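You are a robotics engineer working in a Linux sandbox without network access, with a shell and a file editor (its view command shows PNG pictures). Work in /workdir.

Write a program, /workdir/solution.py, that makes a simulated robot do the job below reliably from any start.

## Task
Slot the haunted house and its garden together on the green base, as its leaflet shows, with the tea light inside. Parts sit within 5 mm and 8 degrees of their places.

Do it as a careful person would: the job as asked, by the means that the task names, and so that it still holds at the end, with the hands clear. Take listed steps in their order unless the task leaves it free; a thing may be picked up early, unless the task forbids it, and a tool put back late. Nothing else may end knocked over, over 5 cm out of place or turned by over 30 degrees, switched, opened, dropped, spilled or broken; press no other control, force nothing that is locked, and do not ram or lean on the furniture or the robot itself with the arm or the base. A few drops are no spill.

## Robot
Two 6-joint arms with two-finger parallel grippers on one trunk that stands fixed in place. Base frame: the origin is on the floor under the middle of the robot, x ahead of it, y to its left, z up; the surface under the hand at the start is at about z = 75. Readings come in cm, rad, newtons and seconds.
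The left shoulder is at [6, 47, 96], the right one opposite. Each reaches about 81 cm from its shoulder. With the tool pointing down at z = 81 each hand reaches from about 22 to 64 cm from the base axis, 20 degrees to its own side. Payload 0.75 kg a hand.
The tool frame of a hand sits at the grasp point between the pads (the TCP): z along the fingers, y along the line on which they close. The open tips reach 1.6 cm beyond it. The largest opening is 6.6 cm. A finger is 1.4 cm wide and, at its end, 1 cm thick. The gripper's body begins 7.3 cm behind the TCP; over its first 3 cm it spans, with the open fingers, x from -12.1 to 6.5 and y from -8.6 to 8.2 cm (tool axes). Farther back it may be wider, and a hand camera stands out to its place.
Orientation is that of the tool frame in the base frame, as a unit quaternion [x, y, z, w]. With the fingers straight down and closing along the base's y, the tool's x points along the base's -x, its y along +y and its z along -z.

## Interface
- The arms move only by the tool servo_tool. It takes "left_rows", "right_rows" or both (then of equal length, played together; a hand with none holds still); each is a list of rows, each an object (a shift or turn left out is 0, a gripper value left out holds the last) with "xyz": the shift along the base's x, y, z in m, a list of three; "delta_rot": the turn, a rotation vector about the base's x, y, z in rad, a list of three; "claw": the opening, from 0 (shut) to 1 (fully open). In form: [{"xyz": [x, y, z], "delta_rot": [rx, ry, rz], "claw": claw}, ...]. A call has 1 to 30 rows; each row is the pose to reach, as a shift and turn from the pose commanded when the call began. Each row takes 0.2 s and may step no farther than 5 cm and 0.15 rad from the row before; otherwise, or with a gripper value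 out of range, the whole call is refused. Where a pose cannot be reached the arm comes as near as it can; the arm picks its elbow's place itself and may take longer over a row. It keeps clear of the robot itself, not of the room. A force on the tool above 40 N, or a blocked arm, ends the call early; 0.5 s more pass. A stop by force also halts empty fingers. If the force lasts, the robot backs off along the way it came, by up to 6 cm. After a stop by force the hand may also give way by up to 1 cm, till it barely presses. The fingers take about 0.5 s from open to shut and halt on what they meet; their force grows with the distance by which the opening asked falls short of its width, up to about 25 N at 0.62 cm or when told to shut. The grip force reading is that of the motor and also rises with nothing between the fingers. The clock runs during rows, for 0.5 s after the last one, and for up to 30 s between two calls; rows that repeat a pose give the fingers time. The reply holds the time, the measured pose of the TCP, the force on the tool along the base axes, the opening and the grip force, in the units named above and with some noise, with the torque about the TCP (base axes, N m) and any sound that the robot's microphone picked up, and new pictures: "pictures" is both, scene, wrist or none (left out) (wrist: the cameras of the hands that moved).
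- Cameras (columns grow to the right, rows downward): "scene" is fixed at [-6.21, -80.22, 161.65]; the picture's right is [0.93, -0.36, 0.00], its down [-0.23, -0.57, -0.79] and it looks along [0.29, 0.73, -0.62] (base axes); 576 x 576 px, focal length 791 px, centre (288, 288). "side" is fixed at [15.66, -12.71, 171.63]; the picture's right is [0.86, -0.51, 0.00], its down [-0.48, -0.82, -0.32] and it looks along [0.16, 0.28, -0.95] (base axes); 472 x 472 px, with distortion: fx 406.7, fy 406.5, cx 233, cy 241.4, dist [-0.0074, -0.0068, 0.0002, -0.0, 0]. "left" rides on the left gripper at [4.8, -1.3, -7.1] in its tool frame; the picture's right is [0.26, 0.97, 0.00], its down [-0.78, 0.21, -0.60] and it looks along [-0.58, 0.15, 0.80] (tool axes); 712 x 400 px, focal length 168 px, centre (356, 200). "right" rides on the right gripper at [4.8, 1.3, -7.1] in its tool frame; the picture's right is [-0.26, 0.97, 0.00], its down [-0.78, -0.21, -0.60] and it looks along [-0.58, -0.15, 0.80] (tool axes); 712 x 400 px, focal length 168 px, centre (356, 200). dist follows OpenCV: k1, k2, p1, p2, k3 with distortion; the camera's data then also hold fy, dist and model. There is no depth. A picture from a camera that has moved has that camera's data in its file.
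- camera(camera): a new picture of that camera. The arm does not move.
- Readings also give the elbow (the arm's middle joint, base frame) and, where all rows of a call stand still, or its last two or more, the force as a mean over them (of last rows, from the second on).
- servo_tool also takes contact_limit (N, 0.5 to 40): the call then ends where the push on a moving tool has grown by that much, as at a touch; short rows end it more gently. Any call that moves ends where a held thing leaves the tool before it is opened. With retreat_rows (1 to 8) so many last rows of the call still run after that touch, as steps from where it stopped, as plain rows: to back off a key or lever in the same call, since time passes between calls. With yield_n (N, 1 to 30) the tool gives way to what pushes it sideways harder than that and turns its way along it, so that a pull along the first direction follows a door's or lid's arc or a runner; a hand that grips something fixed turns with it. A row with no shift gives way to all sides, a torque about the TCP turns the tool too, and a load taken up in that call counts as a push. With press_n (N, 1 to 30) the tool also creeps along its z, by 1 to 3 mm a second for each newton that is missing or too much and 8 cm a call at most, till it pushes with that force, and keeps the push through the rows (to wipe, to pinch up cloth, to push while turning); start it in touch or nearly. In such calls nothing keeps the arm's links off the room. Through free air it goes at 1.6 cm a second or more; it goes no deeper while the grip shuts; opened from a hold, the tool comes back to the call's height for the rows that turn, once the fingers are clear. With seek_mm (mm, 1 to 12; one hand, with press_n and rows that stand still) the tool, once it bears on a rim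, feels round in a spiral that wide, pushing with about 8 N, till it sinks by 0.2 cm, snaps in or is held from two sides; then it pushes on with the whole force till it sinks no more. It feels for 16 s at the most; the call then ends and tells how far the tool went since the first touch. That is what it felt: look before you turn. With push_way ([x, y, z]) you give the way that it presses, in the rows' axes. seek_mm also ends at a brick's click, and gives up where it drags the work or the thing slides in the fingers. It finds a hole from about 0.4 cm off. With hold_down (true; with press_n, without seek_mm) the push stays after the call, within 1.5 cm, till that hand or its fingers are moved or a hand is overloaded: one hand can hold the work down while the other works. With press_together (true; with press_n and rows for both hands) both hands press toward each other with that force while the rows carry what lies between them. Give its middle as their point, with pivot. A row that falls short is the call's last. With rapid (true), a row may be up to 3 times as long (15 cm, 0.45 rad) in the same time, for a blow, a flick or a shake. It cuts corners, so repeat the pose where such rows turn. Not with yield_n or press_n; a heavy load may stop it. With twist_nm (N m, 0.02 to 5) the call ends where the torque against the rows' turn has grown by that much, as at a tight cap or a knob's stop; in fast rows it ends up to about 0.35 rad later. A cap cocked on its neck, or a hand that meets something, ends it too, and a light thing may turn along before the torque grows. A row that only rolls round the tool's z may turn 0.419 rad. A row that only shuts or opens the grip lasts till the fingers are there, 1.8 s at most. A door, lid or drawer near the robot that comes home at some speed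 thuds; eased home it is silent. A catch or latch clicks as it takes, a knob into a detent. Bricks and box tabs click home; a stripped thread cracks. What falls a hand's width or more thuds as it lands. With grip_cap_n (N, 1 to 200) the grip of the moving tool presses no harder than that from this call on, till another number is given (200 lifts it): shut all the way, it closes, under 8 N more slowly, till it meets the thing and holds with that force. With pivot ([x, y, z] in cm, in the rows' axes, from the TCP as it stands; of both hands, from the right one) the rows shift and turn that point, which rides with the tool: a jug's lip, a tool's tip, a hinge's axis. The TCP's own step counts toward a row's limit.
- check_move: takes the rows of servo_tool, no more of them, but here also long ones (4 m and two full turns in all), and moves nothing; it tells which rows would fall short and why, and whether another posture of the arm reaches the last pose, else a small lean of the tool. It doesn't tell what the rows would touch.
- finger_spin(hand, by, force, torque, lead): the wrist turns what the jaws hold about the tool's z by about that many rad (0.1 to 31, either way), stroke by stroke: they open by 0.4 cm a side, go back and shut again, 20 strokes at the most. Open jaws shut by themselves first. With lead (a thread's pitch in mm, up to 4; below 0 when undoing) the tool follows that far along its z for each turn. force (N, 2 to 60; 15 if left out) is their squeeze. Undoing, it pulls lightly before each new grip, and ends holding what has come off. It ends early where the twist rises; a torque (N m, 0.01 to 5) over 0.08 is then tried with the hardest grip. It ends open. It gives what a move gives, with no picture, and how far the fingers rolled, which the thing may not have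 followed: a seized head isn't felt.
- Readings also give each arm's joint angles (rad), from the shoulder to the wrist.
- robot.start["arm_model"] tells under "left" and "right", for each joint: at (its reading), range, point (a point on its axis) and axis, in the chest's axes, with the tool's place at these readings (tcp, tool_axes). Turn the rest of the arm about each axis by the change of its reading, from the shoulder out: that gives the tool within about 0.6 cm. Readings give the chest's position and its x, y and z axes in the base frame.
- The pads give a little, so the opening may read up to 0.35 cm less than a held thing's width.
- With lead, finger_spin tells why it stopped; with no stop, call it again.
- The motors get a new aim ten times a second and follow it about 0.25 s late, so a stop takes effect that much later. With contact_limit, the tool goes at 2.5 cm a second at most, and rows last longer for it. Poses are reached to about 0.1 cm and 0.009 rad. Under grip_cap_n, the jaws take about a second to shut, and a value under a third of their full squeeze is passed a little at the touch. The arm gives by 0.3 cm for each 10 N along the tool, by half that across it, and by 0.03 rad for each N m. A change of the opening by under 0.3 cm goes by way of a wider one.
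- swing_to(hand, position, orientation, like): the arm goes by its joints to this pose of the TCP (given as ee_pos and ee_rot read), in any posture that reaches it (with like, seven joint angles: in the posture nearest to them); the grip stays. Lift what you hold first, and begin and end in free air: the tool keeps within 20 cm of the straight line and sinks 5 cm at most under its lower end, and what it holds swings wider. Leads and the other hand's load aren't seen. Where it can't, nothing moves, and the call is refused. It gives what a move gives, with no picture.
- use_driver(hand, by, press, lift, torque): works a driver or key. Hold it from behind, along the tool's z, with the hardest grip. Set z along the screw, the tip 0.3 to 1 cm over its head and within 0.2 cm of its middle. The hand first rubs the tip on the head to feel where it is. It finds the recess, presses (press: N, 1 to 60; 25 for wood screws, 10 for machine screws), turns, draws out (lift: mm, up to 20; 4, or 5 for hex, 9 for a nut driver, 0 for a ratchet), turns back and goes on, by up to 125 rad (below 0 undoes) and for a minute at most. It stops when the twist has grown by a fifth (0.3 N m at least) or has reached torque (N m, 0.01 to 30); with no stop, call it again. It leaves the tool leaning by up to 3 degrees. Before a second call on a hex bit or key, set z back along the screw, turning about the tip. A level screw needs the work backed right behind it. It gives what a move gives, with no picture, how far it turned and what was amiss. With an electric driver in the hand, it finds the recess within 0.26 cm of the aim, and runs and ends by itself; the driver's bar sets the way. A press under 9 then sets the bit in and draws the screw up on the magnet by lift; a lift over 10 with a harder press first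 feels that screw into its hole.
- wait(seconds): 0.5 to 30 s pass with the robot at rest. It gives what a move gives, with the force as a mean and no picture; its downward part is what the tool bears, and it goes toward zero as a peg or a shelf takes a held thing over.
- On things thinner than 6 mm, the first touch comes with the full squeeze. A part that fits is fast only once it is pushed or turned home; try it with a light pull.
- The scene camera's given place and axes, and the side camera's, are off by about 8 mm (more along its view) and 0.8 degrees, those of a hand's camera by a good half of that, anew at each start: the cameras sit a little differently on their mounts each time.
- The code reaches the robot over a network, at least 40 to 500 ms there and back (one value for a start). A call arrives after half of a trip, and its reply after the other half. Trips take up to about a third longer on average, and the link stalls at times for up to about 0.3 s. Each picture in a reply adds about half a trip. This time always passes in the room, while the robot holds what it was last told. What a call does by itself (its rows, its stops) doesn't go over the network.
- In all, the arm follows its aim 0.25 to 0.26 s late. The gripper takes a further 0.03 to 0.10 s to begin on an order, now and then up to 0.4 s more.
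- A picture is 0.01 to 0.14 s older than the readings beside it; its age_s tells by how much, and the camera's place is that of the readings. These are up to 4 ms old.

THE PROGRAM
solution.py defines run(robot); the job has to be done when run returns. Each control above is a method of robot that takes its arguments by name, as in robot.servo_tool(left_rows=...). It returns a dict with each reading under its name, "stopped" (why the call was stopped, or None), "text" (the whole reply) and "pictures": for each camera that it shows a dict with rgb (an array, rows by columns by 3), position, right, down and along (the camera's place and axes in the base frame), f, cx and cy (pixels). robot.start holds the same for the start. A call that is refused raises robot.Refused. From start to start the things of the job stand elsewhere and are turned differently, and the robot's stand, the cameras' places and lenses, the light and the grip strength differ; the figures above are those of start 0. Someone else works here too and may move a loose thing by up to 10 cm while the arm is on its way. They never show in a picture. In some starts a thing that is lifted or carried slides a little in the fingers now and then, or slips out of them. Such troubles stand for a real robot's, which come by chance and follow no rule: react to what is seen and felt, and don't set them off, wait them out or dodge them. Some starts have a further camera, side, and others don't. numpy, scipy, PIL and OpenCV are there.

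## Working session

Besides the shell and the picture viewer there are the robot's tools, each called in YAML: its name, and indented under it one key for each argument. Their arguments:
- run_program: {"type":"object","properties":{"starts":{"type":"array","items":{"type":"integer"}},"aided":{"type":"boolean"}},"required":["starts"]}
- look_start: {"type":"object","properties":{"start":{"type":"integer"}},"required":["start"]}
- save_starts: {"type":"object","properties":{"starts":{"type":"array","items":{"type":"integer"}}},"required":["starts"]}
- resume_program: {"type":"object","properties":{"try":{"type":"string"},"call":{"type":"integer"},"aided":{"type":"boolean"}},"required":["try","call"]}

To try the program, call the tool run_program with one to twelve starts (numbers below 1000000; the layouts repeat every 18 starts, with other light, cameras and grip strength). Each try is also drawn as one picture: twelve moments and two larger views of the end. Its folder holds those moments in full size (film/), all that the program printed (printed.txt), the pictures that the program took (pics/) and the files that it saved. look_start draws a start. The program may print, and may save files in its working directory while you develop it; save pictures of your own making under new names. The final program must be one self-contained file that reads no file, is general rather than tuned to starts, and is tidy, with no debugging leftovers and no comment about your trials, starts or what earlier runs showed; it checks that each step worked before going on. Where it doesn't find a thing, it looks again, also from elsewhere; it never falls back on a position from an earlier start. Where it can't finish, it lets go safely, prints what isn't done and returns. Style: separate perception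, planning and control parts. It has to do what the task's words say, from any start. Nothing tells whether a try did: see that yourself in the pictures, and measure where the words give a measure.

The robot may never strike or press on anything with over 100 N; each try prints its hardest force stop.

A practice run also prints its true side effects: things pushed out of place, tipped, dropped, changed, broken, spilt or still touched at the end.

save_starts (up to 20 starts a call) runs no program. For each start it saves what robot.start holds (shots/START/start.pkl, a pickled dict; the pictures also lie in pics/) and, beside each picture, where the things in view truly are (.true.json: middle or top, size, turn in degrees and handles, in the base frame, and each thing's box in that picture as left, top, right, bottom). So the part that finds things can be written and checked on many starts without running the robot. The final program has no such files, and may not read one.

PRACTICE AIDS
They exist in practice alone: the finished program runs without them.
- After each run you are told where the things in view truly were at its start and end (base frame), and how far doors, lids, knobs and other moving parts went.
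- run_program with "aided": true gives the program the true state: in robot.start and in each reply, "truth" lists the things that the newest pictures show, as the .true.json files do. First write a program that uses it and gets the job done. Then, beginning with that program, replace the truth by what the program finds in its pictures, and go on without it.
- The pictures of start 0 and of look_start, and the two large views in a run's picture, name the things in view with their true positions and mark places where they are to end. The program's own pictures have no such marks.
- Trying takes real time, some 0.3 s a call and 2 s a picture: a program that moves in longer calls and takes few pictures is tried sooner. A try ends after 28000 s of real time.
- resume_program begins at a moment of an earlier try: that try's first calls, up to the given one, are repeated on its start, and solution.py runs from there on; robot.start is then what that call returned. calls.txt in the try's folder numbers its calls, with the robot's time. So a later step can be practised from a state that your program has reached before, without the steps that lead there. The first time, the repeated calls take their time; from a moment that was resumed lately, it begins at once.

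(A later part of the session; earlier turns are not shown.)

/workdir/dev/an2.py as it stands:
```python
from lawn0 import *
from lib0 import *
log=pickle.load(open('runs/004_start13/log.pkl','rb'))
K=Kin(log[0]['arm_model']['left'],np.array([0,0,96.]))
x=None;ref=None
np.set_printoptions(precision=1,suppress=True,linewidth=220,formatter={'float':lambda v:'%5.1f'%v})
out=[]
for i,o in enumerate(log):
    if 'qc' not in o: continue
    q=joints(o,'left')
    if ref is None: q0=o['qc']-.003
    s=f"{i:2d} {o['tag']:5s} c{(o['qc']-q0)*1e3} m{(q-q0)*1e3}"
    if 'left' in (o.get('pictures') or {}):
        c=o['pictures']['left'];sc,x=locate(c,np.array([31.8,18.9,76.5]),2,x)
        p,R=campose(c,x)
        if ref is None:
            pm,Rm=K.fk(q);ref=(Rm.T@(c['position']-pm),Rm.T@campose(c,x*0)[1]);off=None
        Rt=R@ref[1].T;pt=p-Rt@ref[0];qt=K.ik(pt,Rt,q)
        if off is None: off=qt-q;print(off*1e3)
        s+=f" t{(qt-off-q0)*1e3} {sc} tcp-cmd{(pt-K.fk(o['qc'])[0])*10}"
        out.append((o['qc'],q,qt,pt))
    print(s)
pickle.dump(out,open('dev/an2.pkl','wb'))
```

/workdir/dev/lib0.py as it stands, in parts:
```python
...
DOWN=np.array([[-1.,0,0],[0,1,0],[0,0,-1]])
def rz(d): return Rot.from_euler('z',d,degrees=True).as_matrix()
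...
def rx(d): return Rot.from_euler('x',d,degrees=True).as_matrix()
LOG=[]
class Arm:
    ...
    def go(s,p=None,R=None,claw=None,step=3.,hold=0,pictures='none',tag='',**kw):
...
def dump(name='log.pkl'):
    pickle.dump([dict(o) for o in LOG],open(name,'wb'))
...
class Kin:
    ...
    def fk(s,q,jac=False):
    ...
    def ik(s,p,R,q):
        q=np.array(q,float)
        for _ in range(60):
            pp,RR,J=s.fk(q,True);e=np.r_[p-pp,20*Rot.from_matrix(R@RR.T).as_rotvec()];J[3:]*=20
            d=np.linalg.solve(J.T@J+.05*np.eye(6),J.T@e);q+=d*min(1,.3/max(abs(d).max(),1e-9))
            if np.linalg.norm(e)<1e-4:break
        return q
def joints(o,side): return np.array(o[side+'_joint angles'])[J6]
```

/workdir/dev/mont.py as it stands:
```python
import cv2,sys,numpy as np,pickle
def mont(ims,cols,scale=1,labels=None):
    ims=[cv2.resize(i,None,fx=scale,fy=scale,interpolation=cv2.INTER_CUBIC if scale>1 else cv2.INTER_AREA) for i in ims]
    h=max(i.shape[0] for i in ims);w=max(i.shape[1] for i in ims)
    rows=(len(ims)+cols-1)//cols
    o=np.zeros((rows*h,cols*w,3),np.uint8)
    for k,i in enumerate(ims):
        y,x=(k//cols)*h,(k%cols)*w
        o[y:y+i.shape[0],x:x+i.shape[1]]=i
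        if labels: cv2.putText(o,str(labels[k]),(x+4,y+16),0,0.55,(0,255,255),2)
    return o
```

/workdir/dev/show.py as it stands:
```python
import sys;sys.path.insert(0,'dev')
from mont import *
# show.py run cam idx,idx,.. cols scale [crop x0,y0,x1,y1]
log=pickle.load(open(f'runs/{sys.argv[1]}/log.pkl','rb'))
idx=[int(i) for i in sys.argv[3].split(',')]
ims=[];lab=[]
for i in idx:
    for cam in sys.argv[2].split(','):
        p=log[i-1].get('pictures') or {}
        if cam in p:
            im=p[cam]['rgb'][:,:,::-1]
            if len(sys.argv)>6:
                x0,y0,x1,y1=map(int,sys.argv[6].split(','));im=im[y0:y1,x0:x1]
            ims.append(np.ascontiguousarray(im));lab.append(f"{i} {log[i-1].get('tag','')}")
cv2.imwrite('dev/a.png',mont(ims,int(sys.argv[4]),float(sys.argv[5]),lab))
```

```bash
cd /workdir; sed -i "s/    if 'qc' not in o: continue/    if 'qc' not in o or 'left_joint angles' not in o: continue/; s/    ref is None: q0/XX/" dev/an2.py; python3 dev/an2.py | tail -16; python3 - <<'E'
import pickle
log=pickle.load(open('runs/004_start13/log.pkl','rb'))
print(log[39].keys(), log[39]['text']); print(log[38]['text'][:300])
E
python3 dev/show.py 004_start13 left,scene 5,57,59,60,61,62,63 3 1
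```

```text
37 tri   c[  6.0   6.0   6.0   6.0   6.0   6.0] m[  7.7   2.8 -15.9   5.6  41.9   8.1] t[ 10.3   1.1 -11.6   1.5  39.8  12.3] 125 tcp-cmd[ -2.3   4.1  12.3]
38 wait  c[  6.0   6.0   6.0   6.0   6.0   6.0] m[  7.7   3.8 -13.9   5.6  41.9   8.1]
40 wait  c[  6.0   6.0   6.0   6.0   6.0   6.0] m[  7.7   3.8 -13.9   5.6  41.9  10.1]
42 dith  c[  0.8  -0.8   3.8   0.6  -3.2   2.2] m[  2.7   2.8 -11.9   2.6  38.9   7.1] t[  4.1   7.5 -17.6   0.0  43.4   7.5] 119 tcp-cmd[ -4.1   5.7   7.9]
43 dith  c[  7.8   5.7  -4.2  -7.6  -3.7   0.2] m[ 12.7  10.8 -22.9  -8.4  31.9   7.1] t[ 15.2  31.0 -49.3 -12.5  57.8  15.3] 113 tcp-cmd[ -2.1   2.4   7.1]
44 dith  c[-14.0  -1.3  -7.5  -4.4  -3.3  -1.9] m[ -8.3   7.8 -25.9  -1.4  36.9   3.1] t[ -8.2  22.6 -45.7  -2.4  56.5   6.5] 142 tcp-cmd[ -3.9   3.3   5.9]
45 dith  c[  2.5   6.3  -0.8   8.2  -4.0   2.1] m[  2.7  10.8 -22.9   7.6  38.9   5.1] t[  3.8  19.0 -32.7   4.8  50.3   7.5] 132 tcp-cmd[ -1.8   5.2   8.9]
46 dith  c[  5.4   0.6  -4.5  -5.5  -2.7   1.3] m[  4.7  12.8 -37.9  -2.4  48.9   3.1] t[ -2.8  29.7 -63.0   3.9  73.2  -6.0] 130 tcp-cmd[  1.7   3.7   9.3]
47 dith  c[ -6.1  -1.3  -1.0   3.2   1.3   2.1] m[ -4.3   9.8 -32.9   2.6  50.9   5.1] t[-10.7  35.5 -67.3   8.3  84.7  -1.9] 127 tcp-cmd[  1.5   2.7   8.3]
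49 desc  c[  0.0 -15.6 -13.6   0.0  29.2  -0.0] m[ -1.3 -15.2 -53.9   2.6  78.9   5.1] t[  4.0   5.8 -81.9  -4.4 107.2  15.0] 121 tcp-cmd[  1.6  -0.2  15.2]
50 desc  c[ -0.0  16.4  12.5  -0.0 -28.9   0.0] m[ -1.3  17.8 -25.9   2.6  19.9   5.1] t[ -1.1  36.0 -52.4   2.4  45.4   6.0] 127 tcp-cmd[  2.9   0.0  14.7]
51 desc  c[ -0.0  33.7  23.9  -0.0 -57.6   0.0] m[  0.7  31.8 -11.9   2.6 -10.1   5.1] t[  2.4  50.2 -35.0  -2.7  12.7  13.0] 128 tcp-cmd[  2.1   0.3  14.1]
52 desc  c[ -0.0  42.6  29.2  -0.0 -71.8   0.1] m[  0.7  40.8  -4.9   2.6 -24.1   5.1] t[  1.3  58.9 -31.2  -0.8   1.5  11.1] 126 tcp-cmd[  2.4   0.3  14.5]
53 desc  c[ -0.0  51.7  34.3  -0.0 -86.0   0.1] m[  0.7  49.8   0.1   2.6 -38.1   5.1] t[  3.3  67.4 -24.1  -3.9 -16.6  15.0] 127 tcp-cmd[  2.4  -0.0  14.1]
54 desc  c[ -0.0  61.0  39.0  -0.0 -100.0   0.1] m[  0.7  56.8   9.1   2.6 -54.1   5.1] t[  2.3  74.2 -15.4  -2.5 -31.4  13.6] 124 tcp-cmd[  2.0   0.7  14.1]
55 desc  c[ -0.0  70.5  43.5  -0.0 -114.0   0.1] m[  0.7  66.8  14.1   2.6 -69.1   5.1] t[ -1.0  86.0 -12.1   2.9 -44.3   5.6] 130 tcp-cmd[  2.6   1.0  13.4]
dict_keys(['stopped', 'text', 'taken', 'truth', 'pictures', 'tag', 'cmd', 'qc']) taken
time_s: 41.8
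left_ee_pos: [32.45, 16.05, 88.32]
left_ee_rot: [0.706, 0.708, -0.001, -0.016]
left_wrist_force: [-0.2, 0.7, 2.1]
left_mean force: [-0.04, 0.77, 1.17]
left_wrist_torque: [0.02, 0.04, -0.05]
left_finger_gap: 0.71
left_gripper_force: 0.0
left_joint angles: [0.862, 0.319, 0.0, 1.754, 0.005Traceback (most recent call last):
  File "/workdir/dev/show.py", line 9, in <module>
    p=log[i-1].get('pictures') or {}
      ~~~^^^^^
IndexError: list index out of range
```

View /workdir/dev/a.png

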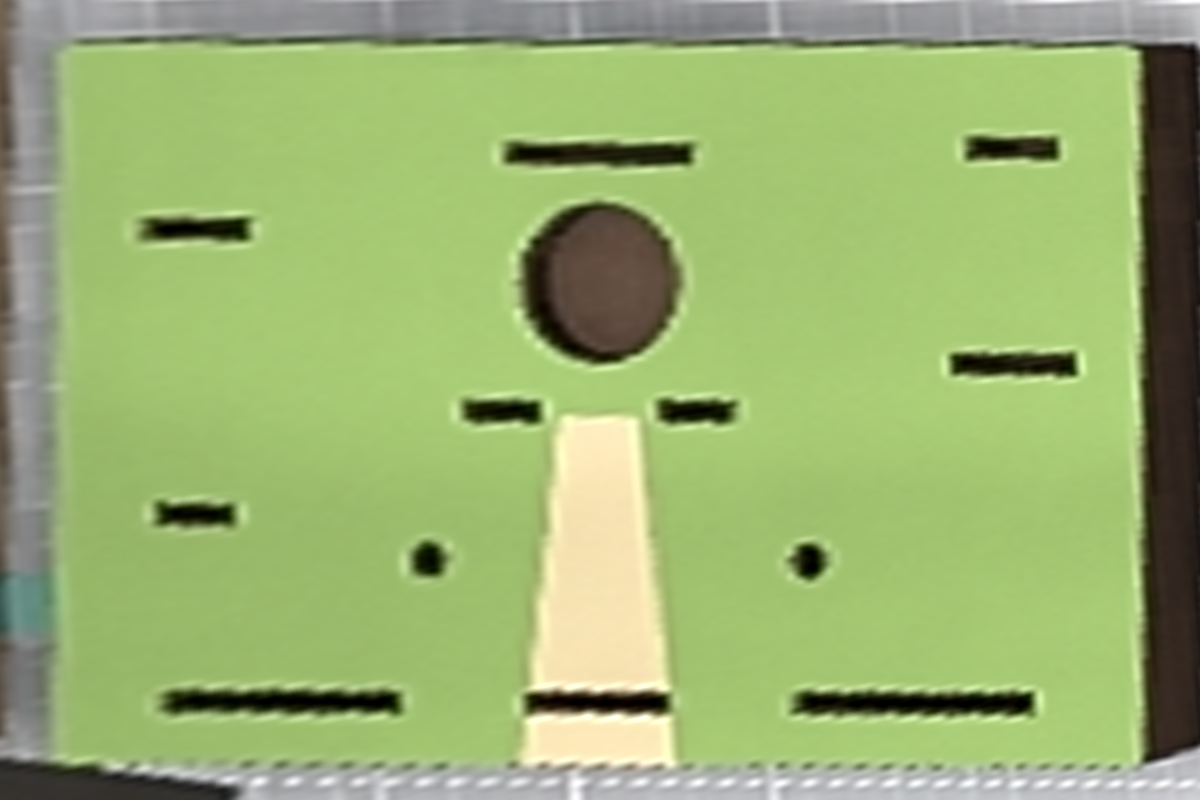

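```bash
cd /workdir; python3 - <<'E'
import sys;sys.path.insert(0,'dev')
from mont import *
log=pickle.load(open('runs/004_start13/log.pkl','rb'))
ims=[o['pictures']['scene']['rgb'][40:460,110:480,::-1] for o in log if o['tag']=='grip']
ims=[(255*(i/255.)**.6).astype(np.uint8) for i in ims]
cv2.imwrite('dev/a.png',mont(ims[:4],2,2))
cv2.imwrite('dev/b.png',log[5]['pictures']['left']['rgb'][...,::-1])
E
```

```text
(no output)
```

View /workdir/dev/a.png

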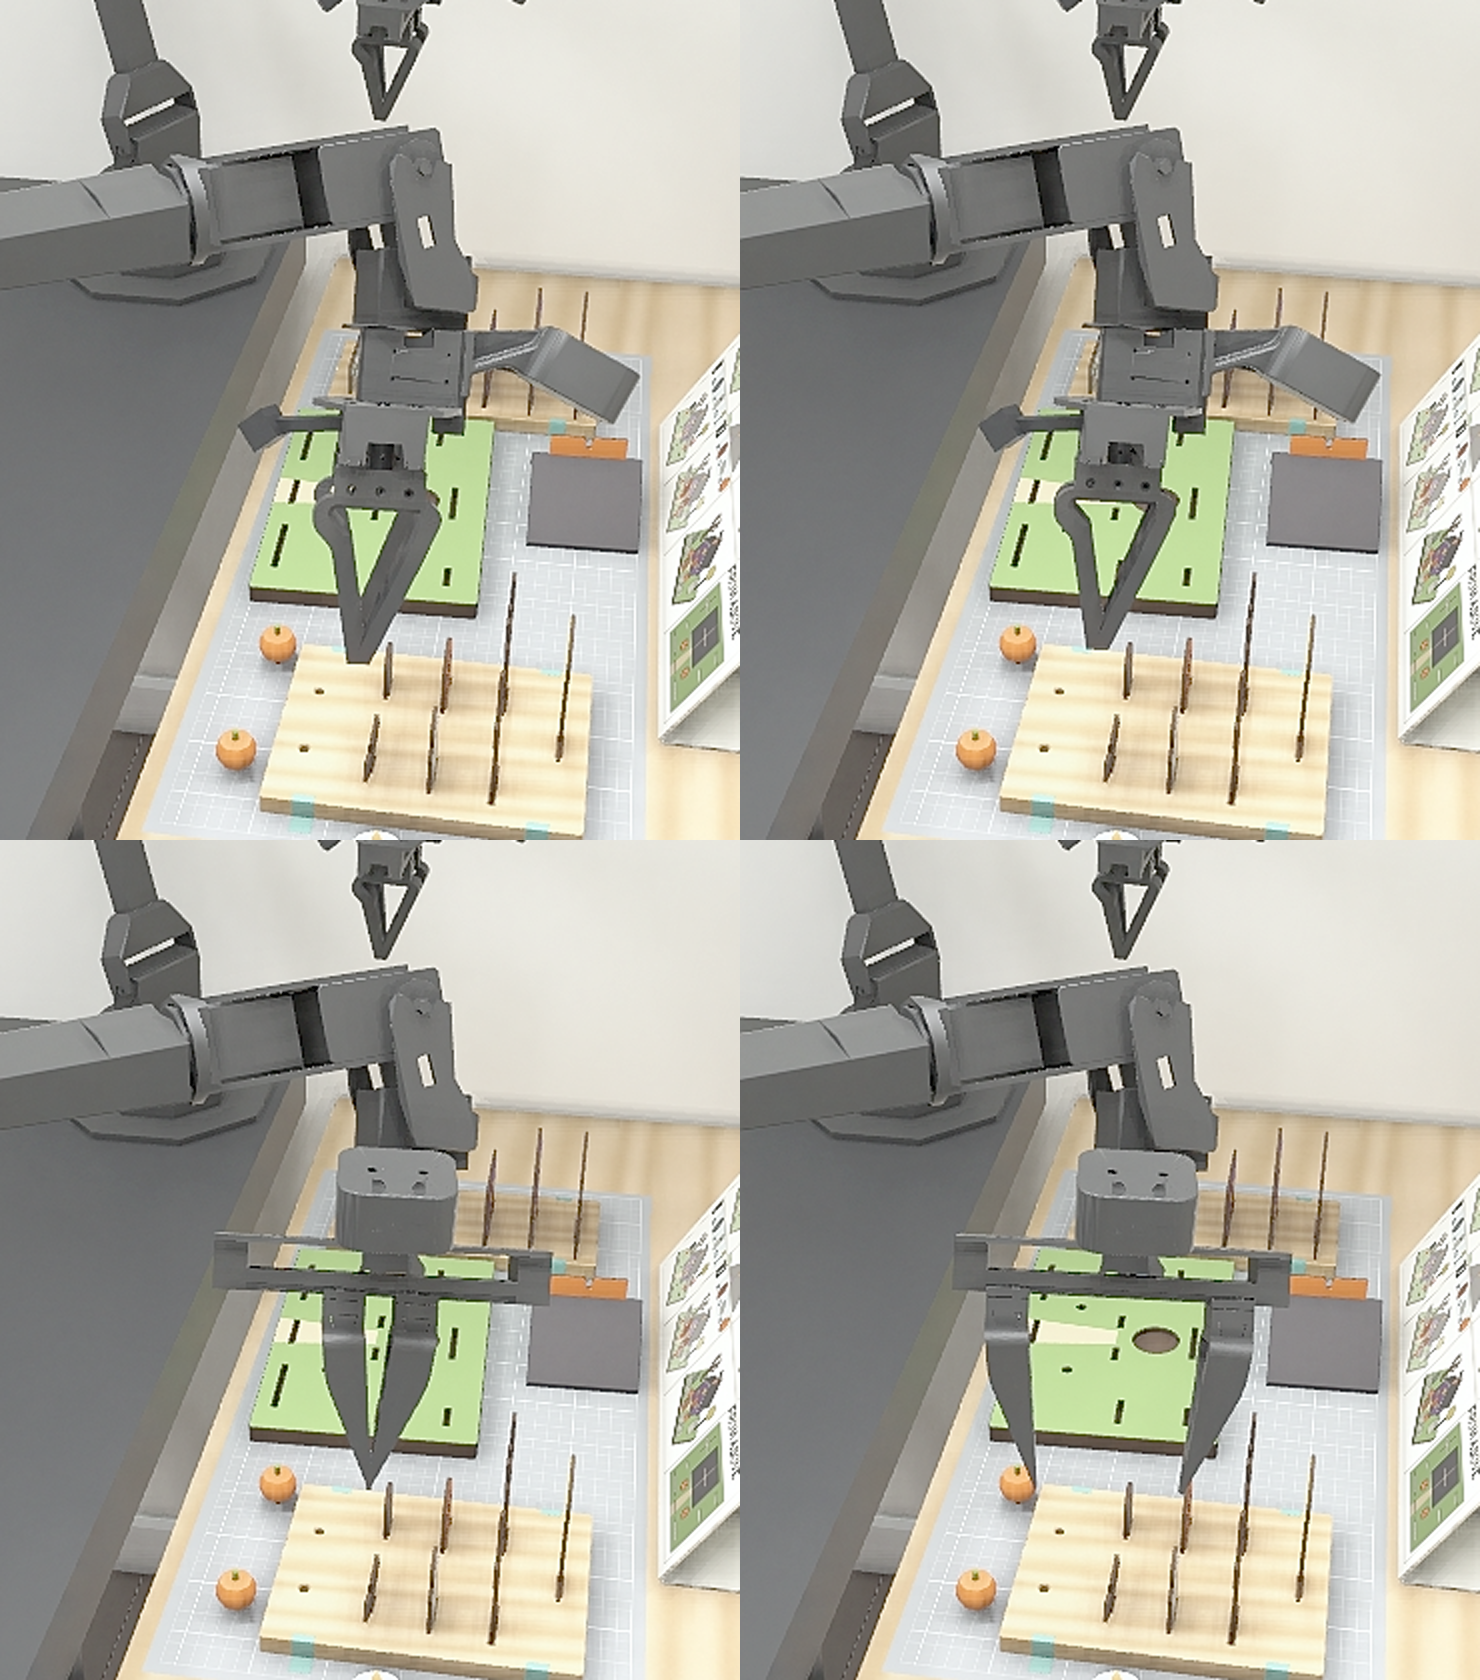

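View /workdir/dev/b.png

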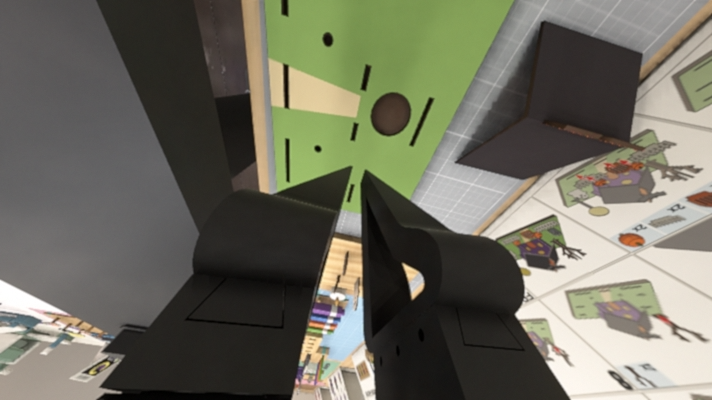

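```bash
cd /workdir; cat > dev/e3.py <<'E'
def run(robot):
    LOG.append(dict(robot.start,tag='start'))
    L=Arm(robot,'left');R=Arm(robot,'right');L.R=DOWN;R.R=DOWN
    K=Kin(robot.start['arm_model']['left'],np.array([0,0,96.]))
    R.go([30,-30,105],DOWN)
    L.go([30,20,100],rz(-90)@DOWN,claw=0.1)
    o=L.go([40,12,92],hold=2,tag='h')
    print(robot.check_move(left_rows=[dict(xyz=[.01,0,0])]))
    print(robot.check_move(left_rows=[dict(xyz=[.5,0,0])]))
    def to(p,R=None,**k):
        o=L.go(p,R,**k);o['qc']=K.ik(L.p,L.R,joints(o,'left'));return o
    p=L.p.copy();R0=L.R.copy()
    for k in range(5): to(p,tag='zero')
    for k in range(8): to(p+[0,0,2]);to(p,tag='z2')
    for k in range(8): to(p,rx(3)@R0);to(p,R0,tag='rx')
    for k in range(1,17): to(p+[.05*k,0,0],tag='x.5')
    p=L.p.copy()
    for k in range(1,17): to(p+[0,.1*k,0],tag='y1')
    p=L.p.copy()
    for k in range(1,17): to(p+[0,0,-.1*k],tag='z1')
    p=L.p.copy()
    for k in range(1,13): to(p,rx(.2*k)@R0,tag='rx.2')
    p=L.p.copy();R0=L.R.copy()
    for k in range(6): to(p+[0,0,2]);to(p,step=.25,tag='z2slow')
    for k in range(6): to(p+[0,0,2]);to(p,step=.5,contact_limit=10,tag='z2cl')
    dump()
E
cat dev/lib0.py dev/e3.py > solution.py
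```

```text
(no output)
```

run_program:
  starts: [13]

```text
start 13: the program ran to its end; ended at 115 s after 126 calls; force stops 0; side effects: none; picture: runs/005_start13/film.png
truly, at the start (base frame, cm): slotted lawn base middle [31.8, 18.9, 75.7], turned -88.0 degrees; rear house wall middle [47.5, 39.5, 81.2], turned -90.0 degrees; door house wall middle [43.3, 39.5, 81.2], turned -90.0 degrees; short house wall middle [39.1, 39.5, 78.8], turned -90.0 degrees; short house wall middle [34.9, 39.5, 78.8], turned -90.0 degrees; plywood bat middle [35.8, -12.8, 77.2], turned -90.0 degrees; forked tree middle [44.2, -4.8, 80.9], turned -90.0 degrees; tall tree middle [44.2, -13.4, 80.9], turned -90.0 degrees; plywood moon middle [48.4, -9.0, 81.5], turned -90.0 degrees; plywood ghost middle [40.0, -13.0, 78.8], turned -90.0 degrees; plywood gravestone middle [35.8, -4.8, 77.9], turned -90.0 degrees; picket fence middle [30.7, 39.5, 77.4], turned -90.0 degrees; picket fence middle [26.5, 39.5, 77.4], turned -90.0 degrees; garden gate middle [40.0, -4.8, 78.3], turned -90.0 degrees; wooden pumpkin middle [27.1, -1.8, 76.8], turned 121.0 degrees; wooden pumpkin middle [26.5, -13.3, 76.8], turned -136.0 degrees
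truly, at the end (base frame, cm): slotted lawn base middle [31.8, 18.9, 75.7], turned -88.0 degrees; rear house wall middle [47.5, 39.5, 81.2], turned -90.0 degrees; door house wall middle [43.3, 39.5, 81.2], turned -90.0 degrees; short house wall middle [39.1, 39.5, 78.8], turned -90.0 degrees; short house wall middle [34.9, 39.5, 78.8], turned -90.0 degrees; plywood bat middle [35.8, -12.8, 77.2], turned -90.0 degrees; forked tree middle [44.2, -4.8, 80.9], turned -90.0 degrees; tall tree middle [44.2, -13.4, 80.9], turned -90.0 degrees; plywood moon middle [48.4, -9.0, 81.5], turned -90.0 degrees; plywood ghost middle [40.0, -13.0, 78.8], turned -90.0 degrees; plywood gravestone middle [35.8, -4.8, 77.9], turned -90.0 degrees; picket fence middle [30.7, 39.5, 77.4], turned -90.0 degrees; picket fence middle [26.5, 39.5, 77.4], turned -90.0 degrees; garden gate middle [40.0, -4.8, 78.3], turned -90.0 degrees; wooden pumpkin middle [27.1, -1.8, 76.8], turned 121.0 degrees; wooden pumpkin middle [26.5, -13.3, 76.8], turned -136.0 degrees
[-0.5, 1.0, -1.8] gap 0.71 0.0 
105 z2slow left t 90.2 cmd [40.8 13.6 90.4] err [0.22 0.21 0.06] [0.193 0.641 0.338] F [1.3, -0.9, 1.9] gap 0.71 0.1 
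106  left t 91.0 cmd [40.8 13.6 92.4] err [-0.09  0.56 -1.4 ] [1.491 1.936 0.446] F [-0.5, 1.1, -2.2] gap 0.71 0.1 
107 z2slow left t 93.2 cmd [40.8 13.6 90.4] err [0.24 0.16 0.11] [0.193 0.641 0.338] F [0.0, -0.3, 2.2] gap 0.71 0.0 
108  left t 94.0 cmd [40.8 13.6 92.4] err [-0.27  0.55 -1.18] [1.41  1.855 0.444] F [-1.0, 1.2, -1.8] gap 0.71 0.0 
109 z2slow left t 96.1 cmd [40.8 13.6 90.4] err [0.14 0.28 0.08] [0.193 0.641 0.338] F [1.3, -0.2, 1.3] gap 0.71 0.1 
110  left t 96.9 cmd [40.8 13.6 92.4] err [-0.08  0.38 -1.13] [1.488 1.775 0.361] F [-2.2, 2.6, -1.2] gap 0.71 0.2 
111 z2slow left t 99.1 cmd [40.8 13.6 90.4] err [ 0.23  0.28 -0.07] [0.436 0.722 0.339] F [1.9, -0.8, 0.9] gap 0.71 0.1 
112  left t 99.9 cmd [40.8 13.6 92.4] err [-0.09  0.49 -1.3 ] [1.572 1.855 0.444] F [-0.4, 1.6, -2.1] gap 0.71 0.1 
113 z2slow left t 102.0 cmd [40.8 13.6 90.4] err [0.1  0.1  0.01] [0.274 0.56  0.336] F [0.5, -0.8, 1.7] gap 0.71 0.0 
114  left t 102.8 cmd [40.8 13.6 92.4] err [-0.18  0.54 -1.33] [1.41  1.855 0.444] F [0.1, 1.8, -2.5] gap 0.71 0.1 
115 z2cl left t 104.2 cmd [40.8 13.6 90.4] err [0.07 0.07 0.05] [0.193 0.641 0.338] F [0.9, -0.1, 3.0] gap 0.71 0.0 
116  left t 105.0 cmd [40.8 13.6 92.4] err [-0.17  0.42 -1.43] [1.491 1.774 0.442] F [0.5, 0.1, -2.1] gap 0.71 0.1 
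117 z2cl left t 106.3 cmd [40.8 13.6 90.4] err [ 0.1   0.17 -0.01] [0.436 0.722 0.339] F [1.3, -1.1, 1.3] gap 0.71 0.1 
118  left t 107.1 cmd [40.8 13.6 92.4] err [-0.22  0.6  -1.32] [1.407 2.018 0.366] F [0.3, 1.0, -2.4] gap 0.71 0.0 
119 z2cl left t 108.5 cmd [40.8 13.6 90.4] err [ 0.02  0.36 -0.14] [0.517 0.803 0.341] F [1.8, -2.3, 1.9] gap 0.71 0.0 
120  left t 109.3 cmd [40.8 13.6 92.4] err [-0.33  0.4  -1.48] [1.491 1.936 0.446] F [-1.0, 0.0, -2.0] gap 0.71 0.0 
121 z2cl left t 110.7 cmd [40.8 13.6 90.4] err [0.04 0.29 0.01] [0.436 0.884 0.343] F [1.4, -1.5, 1.6] gap 0.71 0.0 
122  left t 111.4 cmd [40.8 13.6 92.4] err [-0.1   0.35 -1.32] [1.326 1.775 0.361] F [-1.4, 1.1, -1.9] gap 0.71 0.0 
123 z2cl left t 112.8 cmd [40.8 13.6 90.4] err [-0.03  0.23  0.02] [0.274 0.722 0.339] F [0.5, -1.1, 1.6] gap 0.71 0.0 
124  left t 113.6 cmd [40.8 13.6 92.4] err [-0.08  0.37 -1.29] [1.491 1.774 0.442] F [-0.7, 2.2, -1.1] gap 0.71 0.1 
125 z2cl left t 115.0 cmd [40.8 13.6 90.4] err [0.24 0.3  0.09] [0.517 0.641 0.338] F [1.3, -0.4, 1.8] gap 0.71 0.1
```

```bash
cd /workdir; grep -a "^{" runs/005_start13/printed.txt | cut -c1-1200; cat > dev/an3.py <<'E'
from lib0 import *
import sys
log=pickle.load(open(f'runs/{sys.argv[1]}/log.pkl','rb'))
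K=Kin(log[0]['arm_model']['left'],np.array([0,0,96.]))
np.set_printoptions(linewidth=220,formatter={'float':lambda v:'%5.1f'%v})
for i,o in enumerate(log):
    if 'qc' not in o or not o['tag']: continue
    q=joints(o,'left');p,R=K.fk(q)
    print(f"{i:3d} {o['tag']:6s} m-c{(q-o['qc'])*1e3} fk-c{(p-o['cmd'][1])*10} {np.degrees(Rot.from_matrix(R@o['cmd'][2].T).as_rotvec())} F{np.array(o['left_wrist_force'])}")
E
python3 dev/an3.py 005_start13
```

```text
{'stopped': None, 'text': 'every row is in reach', 'every row is in reach': '', 'pictures': {}}
{'stopped': None, 'text': 'left hand would fall short: row 1 (row 1: the arm is stretched; short by 37.7 cm and 0.0 rad; no clear posture reaches the last pose from here)', 'left hand would fall short': 'row 1 (row 1: the arm is stretched; short by 37.7 cm and 0.0 rad; no clear posture reaches the last pose from here)', 'pictures': {}}
  4 zero   m-c[  3.1  10.0  -8.1   2.6  24.0   5.6] fk-c[ -3.5   0.8  -2.5] [  1.0   1.1   0.2] F[ -5.1   4.3  -1.2]
  5 zero   m-c[  3.1  10.0  -8.1   2.6  24.0   5.6] fk-c[ -3.5   0.8  -2.5] [  1.0   1.1   0.2] F[ -4.4   4.5   0.0]
  6 zero   m-c[  3.1  10.0  -8.1   2.6  24.0   5.6] fk-c[ -3.5   0.8  -2.5] [  1.0   1.1   0.2] F[ -4.5   3.9  -0.6]
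  7 zero   m-c[  3.1  10.0  -9.1   2.6  24.0   5.6] fk-c[ -3.3   0.6  -2.2] [  0.9   1.1   0.2] F[ -4.5   3.5  -1.1]
  8 zero   m-c[  3.1  10.0  -9.1   2.6  24.0   5.6] fk-c[ -3.3   0.6  -2.2] [  0.9   1.1   0.2] F[ -3.6   2.6   0.1]
 10 z2     m-c[  3.1  10.0 -16.1   2.6  27.0   3.6] fk-c[ -2.4  -0.4  -0.1] [  0.8   0.9   0.1] F[  1.4  -2.1   2.1]
 12 z2     m-c[  1.1  10.0 -15.1   2.6  24.0   3.6] fk-c[ -1.5   0.1  -0.4] [  0.7   0.9   0.2] F[  0.6  -1.2   1.3]
 14 z2     m-c[  1.1  10.0 -16.1   2.6  22.0   3.6] fk-c[ -1.0  -0.4  -0.2] [  0.6   0.7   0.2] F[  0.3  -0.8   1.1]
 16 z2     m-c[  1.1  10.0 -16.1   2.6  22.0   3.6] fk-c[ -1.0  -0.4  -0.2] [  0.6   0.7   0.2] F[  0.2  -1.3   0.7]
 18 z2     m-c[  1.1  12.0 -27.1   2.6  31.0   3.6] fk-c[ -0.2  -1.2   2.1] [  0.6   0.7   0.2] F[  1.0  -0.7   1.7]
 20 z2     m-c[  1.1  13.0 -30.1   2.6  32.0   3.6] fk-c[  0.2  -1.6   2.4] [  0.5   0.7   0.2] F[  1.0  -0.1   1.3]
 22 z2     m-c[  1.1  15.0 -29.1   2.6  32.0   3.6] fk-c[ -0.1  -1.4   1.2] [  0.6   0.8   0.2] F[  1.7  -1.5   3.0]
 24 z2     m-c[  1.1  13.0 -18.1   2.6  29.0   3.6] fk-c[ -1.7   0.3  -1.0] [  0.9   1.1   0.2] F[  2.2  -2.7   1.1]
 26 rx     m-c[  5.1  31.0 -11.1  -1.4  20.0   7.6] fk-c[ -3.2   0.2 -11.8] [  1.7   1.5   0.1] F[  5.3  -5.5  -0.2]
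 28 rx     m-c[  6.1  31.0 -16.1  -2.4  24.0   8.6] fk-c[ -3.0  -0.5 -10.4] [  1.7   1.4   0.1] F[  3.5  -5.5  -1.2]
 30 rx     m-c[  6.1  31.0 -18.1  -4.4  27.0  10.6] fk-c[ -2.7  -0.2  -9.8] [  1.8   1.4   0.2] F[  5.2  -4.4  -0.7]
 32 rx     m-c[  6.1  33.0 -18.1  -4.4  27.0  10.6] fk-c[ -2.8  -0.1 -10.8] [  1.9   1.5   0.2] F[  4.4  -4.9  -0.1]
 34 rx     m-c[  5.1  34.0 -20.1  -2.4  24.0   8.6] fk-c[ -2.0  -0.8 -10.7] [  1.7   1.4   0.2] F[  4.3  -5.7   0.3]
 36 rx     m-c[  5.1  33.0 -16.1  -1.4  20.0  10.6] fk-c[ -2.3  -0.8 -11.4] [  1.6   1.4   0.3] F[  4.5  -5.4  -0.8]
 38 rx     m-c[  5.1  33.0 -16.1  -4.4  27.0  12.6] fk-c[ -2.8   0.6 -11.3] [  2.0   1.6   0.4] F[  5.2  -5.2  -0.6]
 40 rx     m-c[  6.1  33.0 -15.1  -2.4  20.0  12.6] fk-c[ -2.7  -0.8 -11.7] [  1.7   1.4   0.3] F[  4.8  -5.2  -0.4]
 41 x.5    m-c[  6.8  31.7 -11.0  -1.4  17.1  11.4] fk-c[ -3.5  -0.8 -12.2] [  1.6   1.4   0.2] F[  4.4  -3.9  -0.1]
 42 x.5    m-c[  4.5  30.5  -9.0  -1.4  16.3  10.1] fk-c[ -2.9   0.2 -12.2] [  1.6   1.4   0.3] F[  3.1  -4.0  -0.8]
 43 x.5    m-c[  5.3  27.3  -6.9  -1.4  15.4  10.8] fk-c[ -3.3   0.1 -11.3] [  1.5   1.4   0.3] F[  3.2  -2.7  -0.5]
 44 x.5    m-c[  6.0  26.0  -4.8  -1.4  14.6  10.6] fk-c[ -3.8   0.1 -11.3] [  1.5   1.4   0.2] F[  0.5  -1.0  -1.2]
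 45 x.5    m-c[  6.7  24.8  -2.7  -1.4  13.8  11.3] fk-c[ -4.3   0.1 -11.3] [  1.5   1.4   0.2] F[  0.6  -1.5  -1.5]
 46 x.5    m-c[  5.5  23.6  -3.6  -1.4  16.9  12.0] fk-c[ -4.1   0.8 -10.4] [  1.6   1.4   0.4] F[ -2.3   1.2  -2.0]
 47 x.5    m-c[  6.2  22.3  -3.5  -1.4  18.1  12.8] fk-c[ -4.5   0.7  -9.8] [  1.6   1.4   0.4] F[ -1.8   1.5  -1.9]
 48 x.5    m-c[  4.9  21.1  -1.4  -1.4  17.2  11.5] fk-c[ -4.3   1.4  -9.8] [  1.6   1.4   0.4] F[ -3.4   2.3  -1.4]
 49 x.5    m-c[  4.6  19.8  -1.3  -1.4  16.4  10.2] fk-c[ -4.1   1.3  -9.3] [  1.5   1.3   0.3] F[ -2.8   2.4  -1.0]
 50 x.5    m-c[  5.4  18.6  -2.2  -1.4  16.5   8.9] fk-c[ -4.1   0.9  -8.4] [  1.4   1.3   0.2] F[ -3.4   2.6  -1.4]
 51 x.5    m-c[  4.1  17.3  -0.1  -1.4  17.6   6.7] fk-c[ -4.2   1.8  -8.4] [  1.5   1.3   0.1] F[ -2.3   2.3  -1.3]
 52 x.5    m-c[  4.8  16.1  -4.0  -1.4  18.8   7.4] fk-c[ -3.8   0.9  -6.7] [  1.3   1.2   0.1] F[ -3.2   3.0  -1.6]
 53 x.5    m-c[  3.5  14.8  -4.9  -1.4  19.9   6.1] fk-c[ -3.3   1.3  -5.8] [  1.3   1.1   0.1] F[ -4.2   3.4  -1.8]
 54 x.5    m-c[  2.2  13.5  -2.7  -1.4  19.0   4.8] fk-c[ -3.1   2.0  -5.8] [  1.3   1.1   0.1] F[ -3.5   3.3  -1.6]
 55 x.5    m-c[  3.0  12.3  -2.6  -1.4  19.2   5.6] fk-c[ -3.4   1.8  -5.2] [  1.2   1.1   0.1] F[ -4.3   3.4  -1.0]
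 56 x.5    m-c[  3.7  11.0  -0.5  -1.4  18.3   6.3] fk-c[ -3.9   1.8  -5.2] [  1.2   1.1   0.1] F[ -4.0   3.9   0.0]
 57 y1     m-c[  4.1  13.6  -4.8  -1.4  20.0   6.7] fk-c[ -3.6   1.1  -5.2] [  1.2   1.1   0.1] F[ -4.6   3.1  -1.1]
 58 y1     m-c[  5.6  16.1 -11.0  -1.4  21.8   8.1] fk-c[ -3.2  -0.3  -4.7] [  1.2   1.0   0.1] F[ -2.3   1.5  -0.5]
 59 y1     m-c[  5.0  18.6 -15.3  -1.4  20.5   7.6] fk-c[ -2.1  -1.0  -4.7] [  1.0   0.9   0.1] F[  3.0  -3.0   0.8]
 60 y1     m-c[  4.4  21.1 -15.5  -1.4  20.3   7.0] fk-c[ -1.8  -0.8  -5.8] [  1.1   1.0   0.1] F[  2.6  -3.1   0.0]
 61 y1     m-c[  5.9  23.6 -17.8  -1.4  22.0   8.5] fk-c[ -2.2  -1.5  -6.4] [  1.2   1.1   0.1] F[  2.5  -3.5   1.4]
 62 y1     m-c[  5.3  26.1 -19.0  -1.4  21.7   7.9] fk-c[ -1.8  -1.5  -7.3] [  1.2   1.1   0.1] F[  2.7  -3.3   1.0]
 63 y1     m-c[  5.8  28.6 -18.1  -1.4  22.4   8.4] fk-c[ -2.3  -1.3  -8.7] [  1.4   1.3   0.1] F[  3.4  -5.2   0.1]
 64 y1     m-c[  5.2  31.1 -18.3  -1.4  22.0   7.8] fk-c[ -2.1  -1.1  -9.8] [  1.5   1.4   0.1] F[  4.7  -5.0  -0.4]
 65 y1     m-c[  4.7  33.5 -17.4  -1.4  21.7   7.3] fk-c[ -2.2  -0.7 -11.3] [  1.6   1.5   0.1] F[  5.0  -6.0  -0.2]
 66 y1     m-c[  6.2  36.0 -21.5  -1.4  23.4   8.8] fk-c[ -2.2  -1.7 -11.3] [  1.6   1.5   0.1] F[  4.3  -4.8  -0.4]
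 67 y1     m-c[  5.7  34.4 -16.6  -1.4  20.0   8.2] fk-c[ -2.4  -1.1 -11.9] [  1.6   1.5   0.1] F[  5.8  -5.3  -0.7]
 68 y1     m-c[  6.1  33.9 -19.7  -1.4  21.7   9.7] fk-c[ -2.2  -1.7 -10.7] [  1.5   1.4   0.2] F[  5.3  -6.5   0.1]
 69 y1     m-c[  5.6  32.3 -17.8  -1.4  23.3  10.2] fk-c[ -2.5  -0.9 -10.5] [  1.6   1.5   0.2] F[  4.9  -4.9  -0.7]
 70 y1     m-c[  5.1  31.7 -13.8  -1.4  20.9   7.7] fk-c[ -2.8  -0.3 -11.3] [  1.6   1.5   0.1] F[  5.1  -4.9   0.1]
 71 y1     m-c[  4.6  34.1 -15.8  -1.4  21.5   9.2] fk-c[ -2.4  -0.4 -11.9] [  1.7   1.6   0.2] F[  3.7  -5.5  -0.5]
 72 y1     m-c[  6.1  32.5 -17.8  -1.4  21.1   8.6] fk-c[ -2.4  -1.4 -10.5] [  1.5   1.4   0.1] F[  4.5  -6.2   0.2]
 73 z1     m-c[  3.1  31.6 -16.7  -1.4  22.0   5.6] fk-c[ -1.7  -0.1 -10.4] [  1.5   1.5   0.1] F[  4.1  -5.6   0.5]
 74 z1     m-c[  3.1  30.7 -18.6  -1.4  22.8   5.6] fk-c[ -1.4  -0.3  -9.4] [  1.4   1.4   0.1] F[  4.1  -4.4   0.3]
 75 z1     m-c[  3.1  29.7 -16.5  -1.4  22.6   5.6] fk-c[ -1.8   0.0  -9.5] [  1.5   1.4   0.1] F[  3.7  -5.4  -1.8]
 76 z1     m-c[  3.1  28.7 -16.3  -1.4  21.4   5.6] fk-c[ -1.6  -0.1  -9.1] [  1.4   1.3   0.1] F[  4.7  -3.7   0.2]
 77 z1     m-c[  3.1  27.8 -17.2  -1.4  21.2   5.6] fk-c[ -1.4  -0.4  -8.4] [  1.3   1.3   0.1] F[  4.4  -4.3   0.8]
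 78 z1     m-c[  3.1  25.8 -17.0  -1.4  20.0   5.6] fk-c[ -1.2  -0.6  -7.5] [  1.2   1.1   0.1] F[  3.0  -3.3   0.2]
 79 z1     m-c[  3.1  24.8 -18.8  -1.4  22.9   5.6] fk-c[ -1.2  -0.6  -6.5] [  1.2   1.1   0.1] F[  3.0  -3.6  -0.2]
 80 z1     m-c[  1.1  23.8 -20.6  -1.4  22.7   5.6] fk-c[ -0.1  -0.3  -5.6] [  1.1   1.0   0.2] F[  4.0  -4.5   0.2]
 81 z1     m-c[  1.1  22.8 -20.4  -1.4  22.4   5.6] fk-c[ -0.1  -0.3  -5.1] [  1.0   1.0   0.2] F[  2.1  -3.0   0.0]
 82 z1     m-c[  1.1  21.8 -22.2  -1.4  25.2   5.6] fk-c[ -0.1  -0.3  -4.1] [  1.0   1.0   0.2] F[  2.3  -1.9   0.3]
 83 z1     m-c[  1.1  20.8 -17.0  -1.4  21.0   5.6] fk-c[ -0.5   0.1  -5.1] [  1.0   1.0   0.2] F[  3.0  -2.7   0.3]
 84 z1     m-c[  1.1  19.7 -16.7  -1.4  23.8   5.6] fk-c[ -0.9   0.5  -4.7] [  1.1   1.1   0.2] F[  2.1  -1.6   0.4]
 85 z1     m-c[  1.1  18.7 -18.4  -1.4  24.6   5.6] fk-c[ -0.6   0.3  -3.7] [  1.0   1.0   0.2] F[  2.4  -1.6   1.3]
 86 z1     m-c[  1.1  17.7 -20.2  -1.4  23.4   5.6] fk-c[ -0.0  -0.3  -2.7] [  0.9   0.8   0.2] F[  1.4  -1.5   1.4]
 87 z1     m-c[  1.1  16.6 -20.9  -1.4  26.1   5.6] fk-c[ -0.3  -0.1  -2.0] [  0.9   0.8   0.2] F[  3.2  -1.9   0.6]
 88 z1     m-c[  1.1  15.5 -20.6  -1.4  25.9   5.6] fk-c[ -0.2  -0.1  -1.6] [  0.9   0.8   0.2] F[  1.5  -2.2   1.6]
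 89 rx.2   m-c[  0.0  13.9 -10.8   1.2  18.4   3.8] fk-c[ -1.1   0.7  -3.6] [  0.8   0.9   0.2] F[  2.0  -2.5   0.1]
 90 rx.2   m-c[ -1.0  12.3  -6.1   3.9  13.8   2.0] fk-c[ -1.4   1.0  -4.1] [  0.6   1.0   0.2] F[  1.9  -2.6   0.6]
 91 rx.2   m-c[ -2.0  10.6  -3.3   6.5  20.3   0.2] fk-c[ -2.8   2.4  -4.1] [  0.8   1.4   0.2] F[ -3.5   2.9  -0.3]
 92 rx.2   m-c[ -3.1   9.0  -0.6   9.1  16.7  -1.6] fk-c[ -2.8   2.4  -4.1] [  0.6   1.4   0.2] F[ -3.9   2.6   1.0]
 93 rx.2   m-c[ -4.1   8.3  -2.8   4.7  20.2  -3.4] fk-c[ -1.9   3.4  -3.1] [  0.8   1.2   0.1] F[ -4.8   4.7  -0.5]
 94 rx.2   m-c[ -5.1   6.7  -0.0   7.3  18.6  -5.1] fk-c[ -2.2   3.6  -3.1] [  0.7   1.3   0.1] F[ -4.6   2.9  -0.1]
 95 rx.2   m-c[ -6.2   9.0  -4.3   2.8  22.0  -4.8] fk-c[ -1.0   4.3  -3.0] [  1.0   1.2   0.1] F[ -4.4   4.8  -0.4]
 96 rx.2   m-c[ -7.2   7.3  -1.5   4.4  19.4  -6.6] fk-c[ -1.0   4.6  -3.0] [  0.8   1.2   0.1] F[ -4.4   4.2   0.0]
 97 rx.2   m-c[ -8.2   5.6   1.3   6.9  15.9  -8.2] fk-c[ -1.0   4.6  -3.0] [  0.6   1.2   0.1] F[ -3.6   3.6   0.5]
 98 rx.2   m-c[ -9.2   6.9  -1.9   2.5  18.3  -6.9] fk-c[  0.2   5.3  -2.7] [  0.8   1.1   0.2] F[ -3.4   3.8  -0.8]
 99 rx.2   m-c[-10.3   5.2   0.9   5.0  14.7  -8.6] fk-c[  0.2   5.3  -2.7] [  0.6   1.1   0.2] F[ -2.0   2.5  -0.4]
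100 rx.2   m-c[-11.3   3.5   3.7   7.5  12.1 -10.2] fk-c[  0.1   5.5  -2.7] [  0.5   1.1   0.2] F[ -2.0   3.2  -0.7]
102 z2slow m-c[ -7.3   3.5 -10.3   5.5  18.1  -5.2] fk-c[  1.1   2.4   1.3] [  0.2   0.7   0.2] F[  1.4  -0.1   1.9]
104 z2slow m-c[ -7.3   7.5 -15.3   5.5  19.1  -3.2] fk-c[  1.8   1.7   0.8] [  0.2   0.7   0.4] F[  1.3  -0.9   1.9]
106 z2slow m-c[ -7.3   7.5 -17.3   5.5  19.1  -3.2] fk-c[  2.2   1.3   1.3] [  0.2   0.6   0.4] F[  0.0  -0.3   2.2]
108 z2slow m-c[ -7.3   7.5 -15.3   5.5  19.1  -3.2] fk-c[  1.8   1.7   0.8] [  0.2   0.7   0.4] F[  1.3  -0.2   1.3]
110 z2slow m-c[ -7.3   7.5 -13.3   5.5  21.1  -3.2] fk-c[  1.1   2.4   0.2] [  0.4   0.8   0.4] F[  1.9  -0.8   0.9]
112 z2slow m-c[ -6.3   7.5 -13.3   5.5  18.1  -3.2] fk-c[  1.2   1.6   0.2] [  0.3   0.7   0.3] F[  0.5  -0.8   1.7]
114 z2cl   m-c[ -6.3   7.5 -11.3   5.5  18.1  -3.2] fk-c[  0.8   2.0  -0.4] [  0.4   0.8   0.3] F[  0.9  -0.1   3.0]
116 z2cl   m-c[ -6.3   7.5 -10.3   5.5  18.1  -1.2] fk-c[  0.6   2.2  -0.6] [  0.4   0.8   0.4] F[  1.3  -1.1   1.3]
118 z2cl   m-c[ -6.3   7.5  -6.3   5.5  18.1  -1.2] fk-c[ -0.2   3.0  -1.7] [  0.6   1.0   0.4] F[  1.8  -2.3   1.9]
120 z2cl   m-c[ -6.3   5.5 -10.3   5.5  18.1  -1.2] fk-c[  0.7   2.1   0.3] [  0.3   0.8   0.4] F[  1.4  -1.5   1.6]
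122 z2cl   m-c[ -6.3   5.5 -15.3   5.5  19.1  -1.2] fk-c[  1.5   1.3   1.7] [  0.2   0.6   0.4] F[  0.5  -1.1   1.6]
124 z2cl   m-c[ -6.3   5.5 -10.3   5.5  18.1  -1.2] fk-c[  0.7   2.1   0.3] [  0.3   0.8   0.4] F[  1.3  -0.4   1.8]
```

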